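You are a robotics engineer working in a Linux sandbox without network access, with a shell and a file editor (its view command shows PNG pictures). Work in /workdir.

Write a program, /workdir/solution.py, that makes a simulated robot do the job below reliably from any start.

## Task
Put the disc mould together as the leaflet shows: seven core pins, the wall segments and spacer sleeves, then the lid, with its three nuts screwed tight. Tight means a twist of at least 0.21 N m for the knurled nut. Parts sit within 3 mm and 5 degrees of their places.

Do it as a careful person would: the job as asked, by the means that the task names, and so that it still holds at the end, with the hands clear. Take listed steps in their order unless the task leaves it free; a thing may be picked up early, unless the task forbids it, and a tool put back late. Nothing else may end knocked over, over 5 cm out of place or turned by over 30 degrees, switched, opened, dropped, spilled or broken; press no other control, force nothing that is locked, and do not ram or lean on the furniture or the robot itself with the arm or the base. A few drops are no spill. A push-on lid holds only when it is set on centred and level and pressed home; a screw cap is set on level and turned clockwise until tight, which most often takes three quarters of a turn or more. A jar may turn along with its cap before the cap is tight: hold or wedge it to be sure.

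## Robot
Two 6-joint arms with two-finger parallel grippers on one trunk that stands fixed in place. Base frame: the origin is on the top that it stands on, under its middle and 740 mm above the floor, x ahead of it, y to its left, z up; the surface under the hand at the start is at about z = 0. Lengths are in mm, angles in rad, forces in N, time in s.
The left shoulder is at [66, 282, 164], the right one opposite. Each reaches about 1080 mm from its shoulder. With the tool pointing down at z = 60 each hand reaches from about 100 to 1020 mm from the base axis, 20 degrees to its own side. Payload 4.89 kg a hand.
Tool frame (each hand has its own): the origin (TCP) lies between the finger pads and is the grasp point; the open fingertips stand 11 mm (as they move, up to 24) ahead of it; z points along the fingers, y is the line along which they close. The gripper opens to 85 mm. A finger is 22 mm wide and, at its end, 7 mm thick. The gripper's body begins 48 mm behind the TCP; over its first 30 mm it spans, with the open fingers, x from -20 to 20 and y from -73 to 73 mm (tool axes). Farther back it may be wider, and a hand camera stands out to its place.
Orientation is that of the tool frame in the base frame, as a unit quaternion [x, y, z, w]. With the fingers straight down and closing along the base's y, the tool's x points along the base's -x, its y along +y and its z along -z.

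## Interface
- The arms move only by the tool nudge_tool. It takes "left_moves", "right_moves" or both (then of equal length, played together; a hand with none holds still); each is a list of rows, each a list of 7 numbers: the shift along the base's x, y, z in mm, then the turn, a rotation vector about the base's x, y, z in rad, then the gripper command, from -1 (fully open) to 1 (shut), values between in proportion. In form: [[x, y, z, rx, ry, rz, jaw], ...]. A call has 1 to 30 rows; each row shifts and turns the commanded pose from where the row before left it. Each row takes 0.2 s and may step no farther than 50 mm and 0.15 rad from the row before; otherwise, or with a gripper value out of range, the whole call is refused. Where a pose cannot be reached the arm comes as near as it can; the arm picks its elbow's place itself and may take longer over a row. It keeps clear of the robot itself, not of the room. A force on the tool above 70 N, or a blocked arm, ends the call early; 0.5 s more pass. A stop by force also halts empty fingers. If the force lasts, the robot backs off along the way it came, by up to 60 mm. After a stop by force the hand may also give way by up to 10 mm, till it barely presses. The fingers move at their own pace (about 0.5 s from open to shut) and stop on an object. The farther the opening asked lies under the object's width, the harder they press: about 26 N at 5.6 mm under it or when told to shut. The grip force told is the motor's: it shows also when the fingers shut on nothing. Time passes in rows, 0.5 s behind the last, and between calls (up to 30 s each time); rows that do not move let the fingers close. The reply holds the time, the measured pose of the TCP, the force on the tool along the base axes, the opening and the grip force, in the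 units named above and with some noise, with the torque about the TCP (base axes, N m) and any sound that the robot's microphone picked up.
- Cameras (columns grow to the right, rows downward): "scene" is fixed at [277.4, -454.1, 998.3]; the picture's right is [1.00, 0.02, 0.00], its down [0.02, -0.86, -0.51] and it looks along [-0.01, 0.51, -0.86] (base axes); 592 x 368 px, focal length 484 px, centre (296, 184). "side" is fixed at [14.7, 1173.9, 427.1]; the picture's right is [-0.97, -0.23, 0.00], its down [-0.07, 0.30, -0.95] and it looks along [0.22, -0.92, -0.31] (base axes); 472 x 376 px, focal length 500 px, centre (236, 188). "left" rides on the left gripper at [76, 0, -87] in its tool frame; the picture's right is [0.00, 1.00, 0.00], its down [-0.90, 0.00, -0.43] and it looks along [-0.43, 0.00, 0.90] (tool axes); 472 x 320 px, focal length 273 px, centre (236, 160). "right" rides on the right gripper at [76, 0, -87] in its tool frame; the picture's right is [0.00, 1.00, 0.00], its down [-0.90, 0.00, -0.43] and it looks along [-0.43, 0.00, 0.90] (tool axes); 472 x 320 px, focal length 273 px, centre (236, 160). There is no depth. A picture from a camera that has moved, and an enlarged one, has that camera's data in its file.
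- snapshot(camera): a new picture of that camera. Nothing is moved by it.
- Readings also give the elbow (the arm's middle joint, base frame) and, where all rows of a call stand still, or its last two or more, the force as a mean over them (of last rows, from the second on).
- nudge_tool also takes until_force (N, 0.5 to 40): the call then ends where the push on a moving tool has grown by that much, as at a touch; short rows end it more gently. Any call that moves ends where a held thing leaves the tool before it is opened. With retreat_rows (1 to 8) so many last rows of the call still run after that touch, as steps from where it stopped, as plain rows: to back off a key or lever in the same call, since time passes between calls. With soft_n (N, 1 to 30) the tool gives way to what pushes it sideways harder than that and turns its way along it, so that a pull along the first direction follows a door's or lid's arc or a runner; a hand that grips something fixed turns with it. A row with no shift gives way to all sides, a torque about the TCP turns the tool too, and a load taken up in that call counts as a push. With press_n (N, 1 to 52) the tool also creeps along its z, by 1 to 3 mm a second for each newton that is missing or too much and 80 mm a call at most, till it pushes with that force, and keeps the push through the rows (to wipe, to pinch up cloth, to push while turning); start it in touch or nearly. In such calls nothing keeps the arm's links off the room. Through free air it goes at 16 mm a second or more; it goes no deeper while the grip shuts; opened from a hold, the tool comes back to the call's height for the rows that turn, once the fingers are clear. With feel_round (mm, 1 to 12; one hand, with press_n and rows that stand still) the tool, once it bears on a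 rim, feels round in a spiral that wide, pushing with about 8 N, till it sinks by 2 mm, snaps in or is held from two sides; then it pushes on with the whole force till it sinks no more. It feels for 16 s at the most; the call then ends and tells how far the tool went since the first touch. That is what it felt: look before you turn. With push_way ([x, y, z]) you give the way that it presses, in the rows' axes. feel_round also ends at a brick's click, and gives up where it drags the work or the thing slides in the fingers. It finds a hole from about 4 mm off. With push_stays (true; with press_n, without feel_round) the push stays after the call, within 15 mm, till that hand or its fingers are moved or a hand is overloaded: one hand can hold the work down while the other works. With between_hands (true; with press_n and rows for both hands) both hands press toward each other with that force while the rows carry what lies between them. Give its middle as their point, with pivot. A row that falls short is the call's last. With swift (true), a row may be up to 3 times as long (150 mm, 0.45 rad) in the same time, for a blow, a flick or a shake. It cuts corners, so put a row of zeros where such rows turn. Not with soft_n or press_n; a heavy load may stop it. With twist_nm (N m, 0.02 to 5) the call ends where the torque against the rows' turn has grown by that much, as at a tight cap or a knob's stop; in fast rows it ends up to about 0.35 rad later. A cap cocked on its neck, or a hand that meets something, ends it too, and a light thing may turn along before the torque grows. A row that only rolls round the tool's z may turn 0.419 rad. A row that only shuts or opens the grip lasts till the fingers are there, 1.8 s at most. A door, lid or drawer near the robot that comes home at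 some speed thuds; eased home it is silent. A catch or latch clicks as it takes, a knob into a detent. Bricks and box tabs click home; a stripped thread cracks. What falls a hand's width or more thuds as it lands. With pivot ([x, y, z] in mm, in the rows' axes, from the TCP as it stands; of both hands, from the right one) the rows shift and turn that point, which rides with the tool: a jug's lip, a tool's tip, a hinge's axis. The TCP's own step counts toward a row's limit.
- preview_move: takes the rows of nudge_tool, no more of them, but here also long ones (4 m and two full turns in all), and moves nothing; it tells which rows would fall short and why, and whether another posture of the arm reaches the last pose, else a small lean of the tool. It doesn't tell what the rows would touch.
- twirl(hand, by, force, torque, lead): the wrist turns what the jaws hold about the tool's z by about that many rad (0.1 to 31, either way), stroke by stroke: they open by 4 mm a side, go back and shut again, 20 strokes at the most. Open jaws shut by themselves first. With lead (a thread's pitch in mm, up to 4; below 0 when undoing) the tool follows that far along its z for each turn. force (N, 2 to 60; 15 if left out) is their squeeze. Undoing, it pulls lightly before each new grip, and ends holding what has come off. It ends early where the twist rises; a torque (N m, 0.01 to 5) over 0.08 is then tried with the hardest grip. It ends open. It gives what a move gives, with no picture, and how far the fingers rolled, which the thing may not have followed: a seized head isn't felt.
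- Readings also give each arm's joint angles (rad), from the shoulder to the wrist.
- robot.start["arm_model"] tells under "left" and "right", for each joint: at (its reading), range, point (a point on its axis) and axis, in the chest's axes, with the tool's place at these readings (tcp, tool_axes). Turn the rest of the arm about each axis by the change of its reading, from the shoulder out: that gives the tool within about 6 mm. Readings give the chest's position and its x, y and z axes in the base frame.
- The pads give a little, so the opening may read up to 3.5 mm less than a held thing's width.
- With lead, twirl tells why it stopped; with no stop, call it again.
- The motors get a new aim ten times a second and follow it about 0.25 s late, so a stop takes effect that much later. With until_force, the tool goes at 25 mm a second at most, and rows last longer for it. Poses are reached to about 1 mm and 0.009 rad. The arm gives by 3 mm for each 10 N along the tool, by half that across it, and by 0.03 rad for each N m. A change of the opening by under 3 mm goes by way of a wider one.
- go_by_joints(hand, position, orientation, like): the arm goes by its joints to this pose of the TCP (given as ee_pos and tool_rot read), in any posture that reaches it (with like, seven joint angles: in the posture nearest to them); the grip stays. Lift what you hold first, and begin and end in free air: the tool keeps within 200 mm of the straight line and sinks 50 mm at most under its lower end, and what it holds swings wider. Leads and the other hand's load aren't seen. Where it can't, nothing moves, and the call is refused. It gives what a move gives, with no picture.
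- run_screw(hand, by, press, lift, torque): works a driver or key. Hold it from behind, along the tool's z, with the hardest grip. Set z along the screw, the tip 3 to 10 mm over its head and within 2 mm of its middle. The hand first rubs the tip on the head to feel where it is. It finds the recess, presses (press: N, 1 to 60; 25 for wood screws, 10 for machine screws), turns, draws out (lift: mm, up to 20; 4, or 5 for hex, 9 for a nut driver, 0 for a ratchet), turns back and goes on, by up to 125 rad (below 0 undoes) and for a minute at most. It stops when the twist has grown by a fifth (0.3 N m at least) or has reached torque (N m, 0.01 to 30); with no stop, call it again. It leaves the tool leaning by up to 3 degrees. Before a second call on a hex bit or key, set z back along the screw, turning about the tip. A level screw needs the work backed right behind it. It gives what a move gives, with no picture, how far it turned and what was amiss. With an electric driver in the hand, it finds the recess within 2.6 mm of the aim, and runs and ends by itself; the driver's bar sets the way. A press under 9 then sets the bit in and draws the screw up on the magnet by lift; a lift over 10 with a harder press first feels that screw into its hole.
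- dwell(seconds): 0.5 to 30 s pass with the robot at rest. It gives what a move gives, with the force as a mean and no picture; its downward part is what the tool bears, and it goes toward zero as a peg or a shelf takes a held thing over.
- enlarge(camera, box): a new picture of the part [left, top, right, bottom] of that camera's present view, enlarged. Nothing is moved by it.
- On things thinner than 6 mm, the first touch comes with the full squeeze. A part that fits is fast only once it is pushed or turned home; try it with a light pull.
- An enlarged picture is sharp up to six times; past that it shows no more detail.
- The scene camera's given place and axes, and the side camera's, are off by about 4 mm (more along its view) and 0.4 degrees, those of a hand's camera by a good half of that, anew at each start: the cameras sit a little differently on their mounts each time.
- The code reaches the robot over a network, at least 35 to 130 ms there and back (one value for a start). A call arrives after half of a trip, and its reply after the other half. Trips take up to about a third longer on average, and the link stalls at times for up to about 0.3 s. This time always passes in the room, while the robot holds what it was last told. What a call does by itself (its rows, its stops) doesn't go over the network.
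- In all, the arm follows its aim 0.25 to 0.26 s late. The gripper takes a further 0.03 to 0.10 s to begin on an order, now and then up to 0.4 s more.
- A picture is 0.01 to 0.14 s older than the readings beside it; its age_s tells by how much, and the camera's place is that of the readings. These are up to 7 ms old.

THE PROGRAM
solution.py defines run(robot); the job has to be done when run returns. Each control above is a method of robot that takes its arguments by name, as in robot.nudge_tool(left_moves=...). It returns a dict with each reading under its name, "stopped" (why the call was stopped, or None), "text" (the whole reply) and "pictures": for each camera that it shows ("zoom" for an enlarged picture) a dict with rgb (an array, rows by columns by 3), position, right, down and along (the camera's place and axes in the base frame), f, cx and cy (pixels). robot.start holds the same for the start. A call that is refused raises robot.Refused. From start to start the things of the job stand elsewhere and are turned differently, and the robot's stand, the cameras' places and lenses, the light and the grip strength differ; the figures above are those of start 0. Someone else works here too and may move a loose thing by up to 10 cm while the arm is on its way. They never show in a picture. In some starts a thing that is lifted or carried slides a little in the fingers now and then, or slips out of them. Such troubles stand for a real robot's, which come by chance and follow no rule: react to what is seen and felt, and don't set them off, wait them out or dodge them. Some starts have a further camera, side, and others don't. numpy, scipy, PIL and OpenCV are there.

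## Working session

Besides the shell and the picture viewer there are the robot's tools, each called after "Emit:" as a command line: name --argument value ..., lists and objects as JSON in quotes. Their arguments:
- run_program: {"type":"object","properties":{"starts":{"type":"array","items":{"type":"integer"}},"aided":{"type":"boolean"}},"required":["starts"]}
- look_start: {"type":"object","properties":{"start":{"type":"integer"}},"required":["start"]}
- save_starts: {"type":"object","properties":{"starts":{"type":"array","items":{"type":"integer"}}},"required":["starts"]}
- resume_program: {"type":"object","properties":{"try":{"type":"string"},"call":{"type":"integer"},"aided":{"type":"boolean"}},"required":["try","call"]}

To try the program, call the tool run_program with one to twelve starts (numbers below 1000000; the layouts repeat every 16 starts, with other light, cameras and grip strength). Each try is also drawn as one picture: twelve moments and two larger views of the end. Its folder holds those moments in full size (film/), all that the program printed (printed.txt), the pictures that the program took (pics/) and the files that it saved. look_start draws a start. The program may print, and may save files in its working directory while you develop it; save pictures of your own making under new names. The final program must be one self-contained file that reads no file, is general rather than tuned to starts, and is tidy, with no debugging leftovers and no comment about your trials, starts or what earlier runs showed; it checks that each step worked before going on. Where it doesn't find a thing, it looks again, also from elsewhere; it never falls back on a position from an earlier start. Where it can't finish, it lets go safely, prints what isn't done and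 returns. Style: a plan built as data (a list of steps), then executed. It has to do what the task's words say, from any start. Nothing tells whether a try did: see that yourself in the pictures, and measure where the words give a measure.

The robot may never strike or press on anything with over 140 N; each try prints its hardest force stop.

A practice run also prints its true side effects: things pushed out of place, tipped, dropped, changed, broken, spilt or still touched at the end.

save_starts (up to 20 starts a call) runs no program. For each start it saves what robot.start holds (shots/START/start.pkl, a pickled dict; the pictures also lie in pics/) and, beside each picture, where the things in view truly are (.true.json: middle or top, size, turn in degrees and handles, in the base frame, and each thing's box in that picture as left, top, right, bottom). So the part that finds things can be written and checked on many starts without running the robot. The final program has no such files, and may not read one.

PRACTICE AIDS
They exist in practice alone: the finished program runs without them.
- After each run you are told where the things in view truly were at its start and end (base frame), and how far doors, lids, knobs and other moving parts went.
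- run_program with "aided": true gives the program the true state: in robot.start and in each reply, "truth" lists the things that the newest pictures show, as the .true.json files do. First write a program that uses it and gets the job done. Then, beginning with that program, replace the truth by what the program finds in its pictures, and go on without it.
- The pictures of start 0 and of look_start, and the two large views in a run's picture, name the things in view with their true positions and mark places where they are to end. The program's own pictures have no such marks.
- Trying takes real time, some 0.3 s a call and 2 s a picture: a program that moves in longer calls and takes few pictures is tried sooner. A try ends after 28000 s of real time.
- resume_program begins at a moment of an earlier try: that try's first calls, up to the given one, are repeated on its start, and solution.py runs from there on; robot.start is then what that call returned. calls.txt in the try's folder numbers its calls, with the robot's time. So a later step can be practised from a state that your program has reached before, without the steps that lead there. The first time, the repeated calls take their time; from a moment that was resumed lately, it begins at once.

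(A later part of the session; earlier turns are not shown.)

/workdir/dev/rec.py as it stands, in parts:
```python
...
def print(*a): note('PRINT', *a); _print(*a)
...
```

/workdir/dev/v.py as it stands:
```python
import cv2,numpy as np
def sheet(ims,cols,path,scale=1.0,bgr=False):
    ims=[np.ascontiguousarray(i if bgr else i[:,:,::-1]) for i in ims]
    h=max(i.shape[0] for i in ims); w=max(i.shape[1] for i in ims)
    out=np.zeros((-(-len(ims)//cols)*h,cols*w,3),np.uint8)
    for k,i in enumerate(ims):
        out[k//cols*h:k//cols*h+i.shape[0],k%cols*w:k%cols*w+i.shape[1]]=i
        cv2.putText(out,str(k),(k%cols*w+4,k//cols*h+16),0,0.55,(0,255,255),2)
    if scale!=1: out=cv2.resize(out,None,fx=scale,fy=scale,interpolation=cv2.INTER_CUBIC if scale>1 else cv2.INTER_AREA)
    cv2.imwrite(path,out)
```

```bash
cd /workdir && cat src/70_job.py dev/rec.py dev/t_chaos.py dev/lib.py dev/fake.py
```

```text
# ---------------------------------------------------------------- the job

STOCK = {"leaflet": 1, "mould": 1, "rack": 1, "lid": 1, "segment": 3, "nut": 3, "sleeve": 3, "pin": 7}
LEAST_SCORE = {"leaflet": 0.78, "mould": 0.84, "rack": 0.72, "lid": 0.65, "segment": 0.74, "nut": 0.66,
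               "sleeve": 0.68, "pin": 0.7}
LEAST_SUPPORT = 0.4
SEATS = {"pin": [pose(hole + UP * HOLE_FLOOR) for hole in HOLES],
         "segment": [flat_pose(0, 0, PLATE_TOP, angle) for angle in STUD_ANGLES],
         "sleeve": [pose(stud + UP * PLATE_TOP) for stud in STUDS],
         "lid": [pose(UP * LID_SEAT)],
         "nut": [pose(stud + UP * NUT_ON_THREAD) for stud in STUDS]}
# How far over its seat a part first meets the mould.
ENTRY = {"pin": DISC_TOP - HOLE_FLOOR, "segment": WALL_HEIGHT, "sleeve": STUD_TOP - PLATE_TOP,
         "lid": STUD_TOP - LID_SEAT, "nut": STUD_TOP - NUT_ON_THREAD}
SEATING_FORCE = {"pin": 8, "segment": 10, "sleeve": 8, "lid": 10, "nut": 5}
# A part that seems no higher than this over its seat is on it.
SEATED = {"pin": 6.0, "segment": 4.0, "sleeve": 6.0, "lid": 3.0, "nut": 3.0}
TIGHT = 0.33         # N m, with room to spare over the 0.21 that are asked for
# Survey stations for the left arm, mirrored for the right: x, y, z, yaw, lean.
STATIONS = [(330, 90, 480, 90, -10), (330, 300, 480, 90, -10), (330, 510, 480, 90, -10),
            (380, 560, 420, 170, 0), (380, 150, 420, 170, 0)]
MORE_STATIONS = [(520, 300, 440, 20, 0), (520, 620, 440, 20, 0), (200, 720, 400, 230, 0), (200, 120, 400, 130, 0)]
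# Views of the disc for calibration: distance, roll, lean, how far aside the disc is.
DISC_VIEWS = [(270, -130, 0, 50), (185, -65, 0, 0), (190, 0, -20, 0), (185, 65, 0, 0), (270, 130, 0, -50)]


class Missing(Trouble):
    """A part is not where it was last seen."""


class Job:
    def __init__(self, robot):
        self.robot = robot
        self.room = Room(find_wall(robot.start["pictures"]["scene"]) - 15, [Thing("unseen", np.eye(4))])
        self.arms = left, right = [Arm(robot, name, self.room) for name in ("left", "right")]
        left.other, right.other = right, left
        self.active = right
        self.mould_poses = {}
        self.seated = {}
        self.survey_views = []

    def use(self, arm, park=PARKS[0]):
        """Make room for one arm by parking the other."""
        if row_size(arm.other.aim, park_pose(arm.other, park)) > 0.2:
            arm.other.travel(park_pose(arm.other, park))
        self.active = arm

    def seat(self, arm, kind, slot):
        """A part's place, by the mould's pose as this arm's own camera measured it."""
        return self.mould_poses[arm] @ SEATS[kind][slot]

    # ---- finding

    def tour(self, arm, poses):
        """A picture from each of these poses that the arm can get to."""
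        self.use(arm)
        views = []
        for T in poses:
            with suppress(NoWay):
                arm.travel(T)
                views.append((arm, arm.view()))
        return views

    def survey(self, stations):
        views = []
        for arm in (self.active, self.active.other):
            side = -arm.kinematics.side
            arm.opening = FULL_OPENING
            views += self.tour(arm, [pose((x, side * y, z), tool_down(side * yaw * DEG, lean * DEG))
                                     for x, y, z, yaw, lean in stations])
        return views

    def missing(self):
        return [kind for kind, count in STOCK.items() if len(self.room.all(kind)) < count]

    def identify(self, views):
        """Add to the room those missing things that the views show."""
        views = [replace(view, camera=view.tool @ CAMERA_MOUNT @ arm.camera_fix) for arm, view in views]
        if self.room.bench is None:
            self.room.bench = Maps(views).bench()
        for kind in STOCK:
            if kind in self.missing():
                known = self.room.without(*self.room.all("unseen")).things
                for score, thing in Maps(views, known).find(kind, STOCK[kind] - len(self.room.all(kind)), self.room.bench):
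                    if score > LEAST_SCORE[kind]:
                        self.room.things.append(thing)
                        if kind == "rack":
                            self.room.things += [Thing("pin", thing.pose @ pose((RACK_PITCH * i, 0, RACK_FLOOR)))
                                                 for i in range(-3, 4)]

    def find_everything(self):
        """Look over the whole bench."""
        for arm in self.arms:
            if arm.aim[2, 3] < 375:
                arm.slide(shifted(arm.aim, UP * (380 - arm.aim[2, 3])), 1)
        for stations in (STATIONS, MORE_STATIONS):
            self.survey_views += self.survey(stations)
            self.room.things[:] = self.room.all("unseen")
            self.identify(self.survey_views)
            if not self.missing():
                break
        if {"leaflet", "mould", "rack"} & set(self.missing()):
            raise Trouble(f"did not find: {', '.join(self.missing())}")
        self.room.things[:] = self.room.without(*self.room.all("unseen")).things

    def calibrate(self):
        """Measure the mould closely with each hand's camera, and with it that camera's mount."""
        mould = self.room.all("mould")[0]
        middle = apply(mould.pose, UP * DISC_TOP)
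        for arm in (self.active, self.active.other):
            self.use(arm)
            arm.camera_fix, views = np.eye(4), []
            for distance, roll, lean, aside in DISC_VIEWS:
                T = arm.viewpoint(middle, distance, roll * DEG, lean * DEG)
                with suppress(NoWay):
                    arm.travel(shifted(T, aside * T[:3, 1]))
                    views.append(arm.view(middle + polar(DISC_R + 14, around(8))))
            if len(views) < 3:
                raise Trouble(f"the {arm.name} arm cannot look at the mould")
            arm.camera_fix, self.mould_poses[arm], support = fit_camera(views, mould, self.room)
            if support < 0.5:
                raise Trouble(f"the {arm.name} camera does not show the mould's disc clearly")
            mould.pose = self.mould_poses[arm]
        self.room.things[:] = [mould] + self.room.all("leaflet")
        self.identify(self.survey_views)

    def search(self, near):
        """Look for missing parts: first around a point, then over the whole bench."""
        views = []
        for arm in (self.active, self.active.other):
            if len(views) < 2:
                arm.opening = FULL_OPENING
                views += self.tour(arm, [arm.viewpoint(np.r_[near[:2], 0], 420, roll * DEG, lean * DEG, 15 * DEG)
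                                         for roll, lean in ((-100, 0), (0, -15), (100, 0))])
        self.identify(views)
        for stations in (STATIONS, MORE_STATIONS):
            if self.missing():
                views += self.survey(stations)
                self.identify(views)

    def lose(self, part, near):
        self.room.things[:] = self.room.without(part).things
        self.search(near)

    def close_view(self, arm, kind, T, margin):
        corners = apply(T, BULK[kind][:, :3])[:, None] + (BULK[kind][0, 3] + margin) * BALL
        return arm.view(corners.reshape(-1, 3))

    def measure(self, arm, part):
        """Look closely at a loose part and correct its pose."""
        found, support = fit_resting(self.close_view(arm, part.kind, part.pose, 12), part, self.room)
        if support < LEAST_SUPPORT:
            raise Missing(f"a {part.kind} is not where it was seen")
        part.pose = found

    def measure_in_hand(self, arm):
        """Look at how the held part lies between the fingers."""
        kind = arm.held.kind
        view = self.close_view(arm, kind, arm.pose @ arm.in_hand, 10)
        tip, spin = np.array({"segment": (2, 0.6), "lid": (1.5, 1.5)}.get(kind, (0.7, 0))) * DEG
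        found, support = fit_pose(view, kind, view.tool @ arm.in_hand, self.room, view.tool @ pose(UP * 12),
                                  (0.8, 0.4, 2, 0.3 * DEG, tip, spin),
                                  (span(4, 1), 0, span(8, 1) + 5, 0, span(6 * DEG, 2 * DEG), span(2 * spin, DEG)))
        if support > LEAST_SUPPORT:
            arm.in_hand = inverse(view.tool) @ found

    # ---- handling

    def pick(self, part, goals):
        """Take a part up in a way that lets it be set down at one of the goals."""
        for grasp in islice(plan_grasps(self.arms, self.active, self.room, part, goals), 12):
            arm = grasp.arm
            with suppress(NoWay):
                self.use(arm, grasp.park)
                arm.opening = grasp.opening
                arm.travel(backed_off(grasp.tool(part.pose), STANDOFF))
                self.measure(arm, part)
                T = grasp.tool(part.pose)
                if (pose_cost(arm, grasp.park, self.room, T, grasp.opening, LIFT) < np.inf
                        and arm.reaches([backed_off(T, 40), T, shifted(T, UP * LIFT)])):
                    self.close_on(arm, T, part.kind)
                    miss = inverse(arm.tool) @ T
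                    miss = pose(miss[:3, 3] * (1, 0, 1), turn(turn_between(np.eye(4), miss) * (0, 1, 0)))
                    arm.held, arm.in_hand = part, miss @ grasp.in_hand
                    self.room.things.remove(part)
                    arm.slide(shifted(arm.aim, UP * LIFT), 0.4)
                    return grasp
        raise NoWay(f"found no way to take a {part.kind}")

    def close_on(self, arm, T, kind):
        """Go in along the fingers and shut them; back out if they meet something or find nothing."""
        start, opening = arm.aim, arm.opening
        arm.slide(backed_off(T, 48), 0.3)
        if not any(arm.creep(arm.corrected(backed_off(T, gap)), 6) for gap in (20, 0)):
            arm.set_opening(0)
            if abs(arm.width - GRIP_WIDTH[kind]) < 2.5:
                return
            arm.set_opening(opening)
        arm.slide(start)
        raise Trouble(f"the fingers did not close on the {kind}")

    def lower(self, arm, goal):
        """Lower the held part onto its seat, feeling for the way in where it catches. True once it is there."""
        kind = arm.held.kind
        T = goal @ inverse(arm.in_hand)
        if not any(arm.creep(arm.corrected(shifted(T, UP * (ENTRY[kind] + gap))), 5) for gap in (9, 6, 3)):
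            arm.creep(arm.corrected(shifted(T, -3 * UP)), SEATING_FORCE[kind], 3)
        if arm.tool[2, 3] - T[2, 3] > SEATED[kind]:
            arm.feel_in(SEATING_FORCE[kind])
        return arm.tool[2, 3] - T[2, 3] < SEATED[kind]

    def let_go(self, arm):
        """Open the fingers where the held part is, and back off."""
        part, arm.held = arm.held, None
        part.pose = arm.tool @ arm.in_hand
        self.room.things.append(part)
        arm.set_opening(release_opening(part.kind))
        arm.slide(backed_off(arm.aim, STANDOFF))

    def height_over(self, arm, part, seat):
        """Look at a part that was set on its seat: how far over it is it? None if it is not there."""
        loose = part.kind in ("segment", "lid")
        found, support = fit_pose(self.close_view(arm, part.kind, shifted(seat, 6 * UP), 12), part.kind, seat,
                                  self.room.without(part), seat, (0.5, 0.5, 12, *[0.5 * DEG * loose] * 3),
                                  (span(1, 1), span(1, 1), span(14, 1) + 10, 0, 0, 0))
        if support < LEAST_SUPPORT:
            return None
        height = found[2, 3] - seat[2, 3]
        part.pose = found if height > SEATED[part.kind] else seat
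        return height

    def fit_part(self, kind, slot):
        """Put one part in its place."""
        if not self.room.loose(kind):
            self.search(self.room.all("mould")[0].pose[:3, 3])
        if not self.room.loose(kind):
            raise Trouble(f"did not find a loose {kind}")
        seat = self.seat(self.active, kind, slot)
        part = min(self.room.loose(kind), key=lambda thing: length(thing.grip_point - seat[:3, 3]))
        try:
            grasp = self.pick(part, variants(kind, seat))
            arm = grasp.arm
            _, goal = best_goal(arm, grasp.park, self.room, kind, arm.in_hand, variants(kind, self.seat(arm, kind, slot)))
            for _ in range(3):
                arm.travel(shifted(goal @ inverse(arm.in_hand), UP * hover_height(goal)))
                self.measure_in_hand(arm)
                if self.lower(arm, goal):
                    break
                arm.slide(shifted(arm.aim, UP * (ENTRY[kind] + 5)), 0.3)
            else:
                raise Trouble(f"the {kind} does not go in")
            self.let_go(arm)
            height = self.height_over(arm, part, goal)
            if height is None:
                raise Missing(f"the {kind} is not on its seat")
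        except Dropped:
            arm = self.active
            arm.held = None
            self.lose(part, arm.pose[:3, 3])
            raise
        except Missing:
            self.lose(part, part.grip_point)
            raise
        if height > SEATED[kind]:
            raise Trouble(f"the {kind} stands {height:.0f} mm off its seat")
        part.placed, self.seated[kind, slot] = True, part

    def tighten(self, slot):
        """Run a nut down its stud and tighten it."""
        nut, arm = self.seated["nut", slot], self.active
        seat = self.mould_poses[arm] @ pose(STUDS[slot] + UP * NUT_SEAT)
        bearing = arm.kinematics.stance(pose(seat[:3, 3], tool_down()))[0]
        T = tool_for("nut", seat[:3, 3], bearing, 0, nut.pose[2, 3] + FINGER_LEVEL["nut"] + 1)
        arm.opening = release_opening("nut")
        arm.travel(backed_off(T, STANDOFF))
        arm.view()
        self.close_on(arm, T, "nut")
        for _ in range(5):
            reply = self.robot.twirl(hand=arm.name, by=31, torque=TIGHT, lead=NUT_LEAD)
            arm.read(reply)
            arm.aim, arm.opening = arm.pose, round(arm.width)
            if reply["stopped"]:
                break
        arm.slide(backed_off(arm.aim, STANDOFF))
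        height = self.height_over(arm, nut, seat)
        if height is None or height > SEATED["nut"] or "torque asked for" not in (reply["stopped"] or ""):
            raise Trouble("the nut is not tight on the lid")

    def withdraw(self):
        """Take the hands clear of the work."""
        self.active.travel(park_pose(self.active, PARKS[0]))


@dataclass
class Step:
    aim: str
    action: callable
    arguments: tuple = ()
    tries: int = 4


PLAN = [Step("find the parts", Job.find_everything, tries=2),
        Step("measure the mould", Job.calibrate, tries=2),
        *(Step(f"fit {kind} {slot + 1}", Job.fit_part, (kind, slot))
          for kind in ("pin", "segment", "sleeve", "lid") for slot in range(STOCK[kind])),
        *(step for slot in range(STOCK["nut"]) for step in (Step(f"put nut {slot + 1} on", Job.fit_part, ("nut", slot)),
                                                            Step(f"tighten nut {slot + 1}", Job.tighten, (slot,))))]


def carry_out(job, step):
    for _ in range(step.tries):
        try:
            step.action(job, *step.arguments)
            return True
        except Trouble as trouble:
            print(f"{step.aim}: {trouble}")
            if job.active.held:
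                return False
    return False


def run(robot):
    job = Job(robot)
    for index, step in enumerate(PLAN):
        if not carry_out(job, step):
            print("Not done:", ", ".join(step.aim for step in PLAN[index:]))
            break
    else:
        print("The mould is together and its nuts are tight.")
    if not job.active.held:
        job.withdraw()


# ---- dev recorder
import pickle, builtins, traceback
REC = []
TRUTH = {}
LOG = open('log.txt', 'w')
NOW = [0.0]
def note(*a):
    LOG.write(f'{NOW[0]:6.1f} {NCALL[0]:4d} ' + ' '.join(str(np.round(x, 2)) if isinstance(x, (np.ndarray, float)) else str(x) for x in a) + '\n'); LOG.flush()
NCALL = [0]
class Spy:
    def __init__(self, robot):
        self._r = robot; self.start = robot.start; self.Refused = robot.Refused
    def __getattr__(self, name):
        f = getattr(self._r, name)
        def call(**k):
            NCALL[0] += 1
            r = f(**k)
            if 'time' in r: NOW[0] = r['time']
            if 'truth' in r: TRUTH['now'] = r['truth']
            if name == 'twirl': note('twirl', r['fingers rolled'], r.get('strokes'), np.array(r[k['hand'] + '_ee_pos']), r[k['hand'] + '_wrist_torque'])
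            if 'feel_round' in k: note('FEEL', np.array(r[[x for x in k if 'moves' in x][0][:-6] + '_ee_pos']), np.array(r[[x for x in k if 'moves' in x][0][:-6] + '_contact_force']), r['text'][:420].replace('\n', ' | '))
            if r.get('heard'): note('HEARD', r['heard'])
            if r.get('stopped') and 'as much as was asked' not in r['stopped']: note('STOP', name, r['stopped'][:150])
            return r
        return call
_view = Arm.view
def _spy_view(self, *a, **k):
    v = _view(self, *a, **k)
    import inspect
    REC.append(dict(view={k: getattr(v, k) for k in ('picture', 'camera', 'tool', 'opening', 'robot')}, arm=self.name, fn=[f.function for f in inspect.stack()[1:4]], t=NOW[0], call=NCALL[0], truth=TRUTH.pop('now', None),
                    held=self.held and self.held.kind, in_hand=self.in_hand, fix=self.camera_fix, ee=self.pose, wall=self.room.wall,
                    things=[(t.kind, t.pose.copy(), t.placed) for t in self.room.things]))
    return v
Arm.view = _spy_view
_print = print
def print(*a): note('PRINT', *a); _print(*a)
def wrap_fn(owner, name, show):
    f = getattr(owner, name) if owner else globals()[name]
    def g(*a, **k):
        r = f(*a, **k); show(r, *a, **k); return r
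    setattr(owner, name, g) if owner else globals().__setitem__(name, g)
def six(T): return np.r_[T[:3, 3], Rotation.from_matrix(T[:3, :3]).as_rotvec() / DEG]
def show_fit(r, view, kind, T, room, frame, spread, ranges):
    import inspect
    REC[-1].setdefault('fits', []).append(dict(kind=kind, T=T, found=r[0], support=r[1], frame=frame, spread=spread))
    if kind != 'mould': note('fit', f'#{len(REC)-1}', inspect.stack()[2].function, kind, r[0][:3, 3], 'change', six(inverse(frame) @ r[0] @ inverse(T) @ frame), 'support', r[1])
wrap_fn(None, 'fit_pose', show_fit)
wrap_fn(None, 'fit_camera', lambda r, *a: note('camera', six(r[0]), 'mould', six(r[1]), r[2]))
wrap_fn(Arm, 'creep', lambda r, a, goal, *k: note('creep', a.name, 'touch' if r else 'free', 'at', a.tool[:3, 3], 'pose-aim', a.pose[:3, 3] - a.aim[:3, 3], 'F', a.force))
wrap_fn(Arm, 'set_opening', lambda r, a, w: note('grip', w, a.width))
wrap_fn(Job, 'identify', lambda r, j, v: note('identify', len(v), 'missing', j.missing(), [(t.kind[:2], *np.round(t.grip_point).astype(int).tolist()) for t in j.room.things if not t.placed and (t.kind != 'pin' or tilt_of(t.pose) > .1)]))
wrap_fn(Job, 'pick', lambda r, j, p, g: note('picked', p.kind, r.arm.name, 'lean', float(np.arcsin(-r.arm.aim[2, 0]) / DEG), 'cost', float(r.cost)))
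_lower = Job.lower
def _spy_lower(j, arm, goal):
    r = _lower(j, arm, goal); note('lower', r, 'off', six(inverse(goal) @ arm.tool @ arm.in_hand)); return r
Job.lower = _spy_lower
_carry = carry_out
def carry_out(job, step):
    note('==', step.aim); r = _carry(job, step); pickle.dump(REC, open('log.pkl', 'wb')); return r
_run = run
def run(robot):
    np.set_printoptions(precision=2, suppress=True, linewidth=200)
    try: _run(Spy(robot))
    except Exception: note(traceback.format_exc()); print(traceback.format_exc()[-400:])
    finally: pickle.dump(REC, open('log.pkl', 'wb'))


# ---- dev: feel_round and drop trials
import random
OFF = [0.0]
_lower2 = Job.lower
def _off_lower(j, arm, goal):
    d = polar(OFF[0], random.uniform(0, 6.28)); OFF[0] = 0; note('offset', d)
    return _lower2(j, arm, shifted(goal, d))
Job.lower = _off_lower
def off_fit(job, kind, slot, off):
    OFF[0] = off; job.fit_part(kind, slot)
def drop(job, kind):
    part = min(job.room.loose(kind), key=lambda t: length(t.grip_point - (330, 0, 0)) + random.uniform(0, 150))
    try:
        grasp = job.pick(part, None); arm = grasp.arm
        h = random.uniform(0, 40); side = polar(random.uniform(0, 12), random.uniform(0, 6.28))
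        arm.slide(shifted(arm.aim, UP * h + side * (h > 10)), 0.4)
        arm.held = None; arm.opening = release_opening(kind) + 8
        v = polar(random.uniform(0, 8), random.uniform(0, 6.28)) + UP * random.uniform(0, 10)
        note('drop', kind, h + 25, v, part.grip_point)
        arm.send([shifted(arm.aim, v * (i + 1)) for i in range(4)])
    except Dropped:
        arm = job.active; arm.held = None; note('REAL SLIP', kind)
    if part in job.room.things: job.room.things.remove(part)
    near = part.grip_point
    arm.slide(shifted(arm.aim, UP * 50)); arm.opening = FULL_OPENING
    for roll, lean in ((-100, 0), (0, -15), (100, 0)):
        with suppress(NoWay):
            arm.travel(arm.viewpoint(np.r_[near[:2], 0], 330, roll * DEG, lean * DEG, 15 * DEG))
            arm.view(); REC[-1]['dropped'] = (kind, near)
            arm.view(np.r_[near[:2], 10] + polar(75, around(8))); REC[-1]['dropped'] = (kind, near)
    name = {'pin': 'core pin', 'segment': 'wall segment', 'sleeve': 'spacer sleeve', 'lid': 'mould lid', 'nut': 'knurled nut'}[kind]
    ts = [t for r in REC[-6:] for t in r['truth'] or [] if t['name'] == name]
    known = [t.grip_point for t in job.room.all(kind)]
    ts = [t for t in ts if kind in ('segment', 'lid') or all(length(np.array(t['centre']) - k) > 9 for k in known)]
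    if ts:
        t = min(ts, key=lambda t: length(np.array(t['centre']) - near)); note('LANDED', kind, np.array(t['centre']) - near, {k: t[k] for k in t if k not in ('name', 'box')})
PLAN = PLAN[:2] + [Step('off pin', off_fit, ('pin', 0, 3.0), 1), Step('off pin', off_fit, ('pin', 2, 4.5), 1), Step('off seg', off_fit, ('segment', 0, 3.0), 1),
                   Step('off sleeve', off_fit, ('sleeve', 0, 3.5), 1)] + [Step('drop ' + k, drop, (k,), 1) for k in ('pin', 'pin', 'pin', 'sleeve', 'sleeve', 'nut', 'nut', 'nut', 'segment', 'segment', 'lid')]
_carry2 = carry_out
def carry_out(job, step):
    return _carry2(job, step) or (not job.active.held and step.aim[:3] in ('off', 'dro'))
import sys,glob,pickle,time,os; sys.path.insert(0,'/workdir/dev')
exec(''.join(open(f).read() for f in sorted(glob.glob('/workdir/src/*.py'))))
from v import sheet
np.set_printoptions(precision=2,suppress=True,linewidth=200)
def latest(s,name='log.pkl'): return sorted(glob.glob(f'/workdir/runs/*_start{s}/{name}'))[-1]
def views_of(rec): return [View(**d) for d in rec]
import json
KIND={'core pin':'pin','wall segment':'segment','spacer sleeve':'sleeve','mould lid':'lid','knurled nut':'nut','leaflet':'leaflet'}
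def truth_pose(t):
    k=KIND.get(t['name']); c=np.array(t['centre'],float); a=(t['yaw']+90)*DEG
    if k=='segment': c=c-polar(64,a)
    if k=='lid': c=c-polar(18.3,a)
    return k,flat_pose(c[0],c[1],t['foot_top_z'][0],a)
def truth_start(s):
    out=[]
    for f in glob.glob(f'/workdir/shots/{s%16}/pics/*.true.json'):
        for t in json.load(open(f))['things']:
            k,T=truth_pose(t)
            if k and not any(kk==k and length(TT[:3,3]-T[:3,3])<5 for kk,TT in out): out.append((k,T))
    return out
# kinematic stand-in for the robot, to check planning code offline
from lib import *
class Fake:
    class Refused(Exception): pass
    def __init__(s,n):
        s.start=pickle.load(open(f'/workdir/shots/{n}/start.pkl','rb')); s.r=dict(s.start); s.t=0
        s.T={h:pose(s.r[h+'_ee_pos'],Rotation.from_quat(s.r[h+'_tool_rot']).as_matrix()) for h in('left','right')}
    def nudge_tool(s,**k):
        for h in s.T:
            rows=k.get(h+'_moves')
            if rows is None: continue
            assert 1<=len(rows)<=30
            for r in rows:
                assert length(np.array(r[:3]))<=50 and length(np.array(r[3:6]))<=.15,r
                s.T[h]=pose(s.T[h][:3,3]+r[:3],turn(r[3:6])@s.T[h][:3,:3])
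            s.t+=.5+.2*len(rows); s.r[h+'_ee_pos']=s.T[h][:3,3]; s.r[h+'_tool_rot']=Rotation.from_matrix(s.T[h][:3,:3]).as_quat()
        return dict(s.r,stopped=None,time=s.t)
    def snapshot(s,camera): return s.start
    def preview_move(s,**k): return {'text':'every row is in reach'}
if __name__=='__main__':
    exec(open(sys.argv[1]).read()); note=lambda *a:None
    for n in range(16):
        f=Fake(n); t=time.time()
        try: run(f)
        except Trouble as e: print(e)
        print(n,round(f.t),round(time.time()-t,1),end=' | ')
```

```bash
cd /workdir && cp -r src /tmp/src_v1 && mkdir -p old && cp -r src old/src_v1 && cat dev/c2.py dev/v.py dev/b2.py && grep -h LANDED runs/013_start*/log.txt | head -5 && python - <<'E'
import sys; sys.path.insert(0,'dev')
from lib import *
rec=pickle.load(open('runs/013_start6/log.pkl','rb'))
d=[r for r in rec if 'dropped' in r]
print(len(d)); print(d[1]['dropped'], d[1]['truth'][:3]); print(d[1]['view']['picture']['f'])
E
```

```text
from lib import *
ims=[]
def crop(s,kind,k,c,which,half=36):
    rec=pickle.load(open(f'/workdir/runs/013_start{s}/log.pkl','rb'))
    groups={}
    for i,r in enumerate(rec):
        if 'dropped' in r and r['dropped'][0]==kind: groups.setdefault(tuple(r['dropped'][1]),[]).append(i)
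    g=list(groups.values())[k]
    for w in which:
        v=View(**rec[g[w]]['view']); p=v.project(np.array(c,float)); h=half*v.picture['f']/length(v.camera[:3,3]-c)
        M=np.array([[170/h,0,170-p[0]*170/h],[0,170/h,170-p[1]*170/h]])
        ims.append(cv2.warpAffine(v.picture['rgb'],M,(340,340),flags=cv2.INTER_CUBIC))
crop(6,'pin',1,(250,-92,26),(1,3)); crop(23,'pin',1,(238,-216,26),(3,5))
crop(4,'sleeve',1,(399,-288,9),(1,3)); crop(23,'sleeve',1,(33,-141,9),(1,3))
crop(8,'nut',0,(113,9,8),(1,3)); crop(23,'nut',1,(67,196,8),(1,3))
sheet(ims,4,'/tmp/a.png',1)
import cv2,numpy as np
def sheet(ims,cols,path,scale=1.0,bgr=False):
    ims=[np.ascontiguousarray(i if bgr else i[:,:,::-1]) for i in ims]
    h=max(i.shape[0] for i in ims); w=max(i.shape[1] for i in ims)
    out=np.zeros((-(-len(ims)//cols)*h,cols*w,3),np.uint8)
    for k,i in enumerate(ims):
        out[k//cols*h:k//cols*h+i.shape[0],k%cols*w:k%cols*w+i.shape[1]]=i
        cv2.putText(out,str(k),(k%cols*w+4,k//cols*h+16),0,0.55,(0,255,255),2)
    if scale!=1: out=cv2.resize(out,None,fx=scale,fy=scale,interpolation=cv2.INTER_CUBIC if scale>1 else cv2.INTER_AREA)
    cv2.imwrite(path,out)
from lib import *
import sys
kind=sys.argv[1]; fns=sys.argv[2].split(',')
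ims=[]
for s in (17,24,29):
    rec=pickle.load(open(f'/workdir/runs/012_start{s}/log.pkl','rb'))
    seen=set()
    for i,r in enumerate(rec):
        for f in r.get('fits',[]):
            if f['kind']==kind and r['fn'][1] in fns and r['fn'][1] not in seen:
                seen.add(r['fn'][1])
                v=View(**r['view']); T=f['found']
                room=Room(r['wall'],[Thing(*t) for t in r['things'] if not(t[0]==kind and length(t[1][:3,3]-T[:3,3])<15)])
                pts,_=visible_edges(v,kind,T,room)
                px=v.project(apply(T,pts)); lo=np.maximum(px.min(0)-12,0).astype(int); hi=(px.max(0)+12).astype(int)
                im=v.picture['rgb'][lo[1]:hi[1],lo[0]:hi[0]]
                k=min(460/im.shape[1],600/im.shape[0])
                im=np.uint8(255*(im/255.)**0.55)
                im=cv2.resize(im,None,fx=k,fy=k,interpolation=cv2.INTER_CUBIC)
                for p in (px-lo+0.5)*k-0.5: cv2.circle(im,tuple(np.round(p).astype(int)),1,(255,0,0),-1)
                ims.append(im); print(s,i,r['fn'][1],T[:3,3],f['support'])
sheet(ims,len(fns),'/tmp/a.png',1)
 324.3  180 LANDED pin [-6.98  9.29  6.  ] {'centre': [247.0, -191.0, 38.0], 'size': [12.0, 12.0, 54.0], 'yaw': 67.0, 'tilt': 35, 'foot_top_z': [11.0, 65.0]}
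 354.1  204 LANDED pin [1.14 0.09 0.  ] {'centre': [255.0, -162.0, 32.0], 'size': [12.0, 12.0, 54.0], 'yaw': 78.0, 'tilt': 0, 'foot_top_z': [5.0, 59.0]}
 383.1  228 LANDED pin [0.79 0.41 0.  ] {'centre': [255.0, -276.0, 32.0], 'size': [12.0, 12.0, 54.0], 'yaw': 86.0, 'tilt': 0, 'foot_top_z': [5.0, 59.0]}
 416.8  253 LANDED sleeve [-5.92 -5.67  0.  ] {'centre': [110.0, -38.0, 18.0], 'size': [20.0, 20.0, 36.0], 'yaw': -129.0, 'tilt': 0, 'foot_top_z': [0.0, 36.0]}
 446.2  277 LANDED sleeve [ 0.04 -0.07  0.  ] {'centre': [567.0, -307.0, 18.0], 'size': [20.0, 20.0, 36.0], 'yaw': -98.0, 'tilt': 0, 'foot_top_z': [0.0, 36.0]}
50
('pin', array([ 255.51, -149.32,   32.  ])) [{'name': 'core pin', 'centre': [380.0, 150.0, 31.0], 'size': [12.0, 12.0, 54.0], 'yaw': 89.0, 'tilt': 0, 'foot_top_z': [4.0, 58.0]}, {'name': 'core pin', 'centre': [380.0, 188.0, 31.0], 'size': [12.0, 12.0, 54.0], 'yaw': 84.0, 'tilt': 0, 'foot_top_z': [4.0, 58.0]}, {'name': 'core pin', 'centre': [255.0, -112.0, 32.0], 'size': [12.0, 12.0, 54.0], 'yaw': 90.0, 'tilt': 0, 'foot_top_z': [5.0, 59.0]}]
661.0
```

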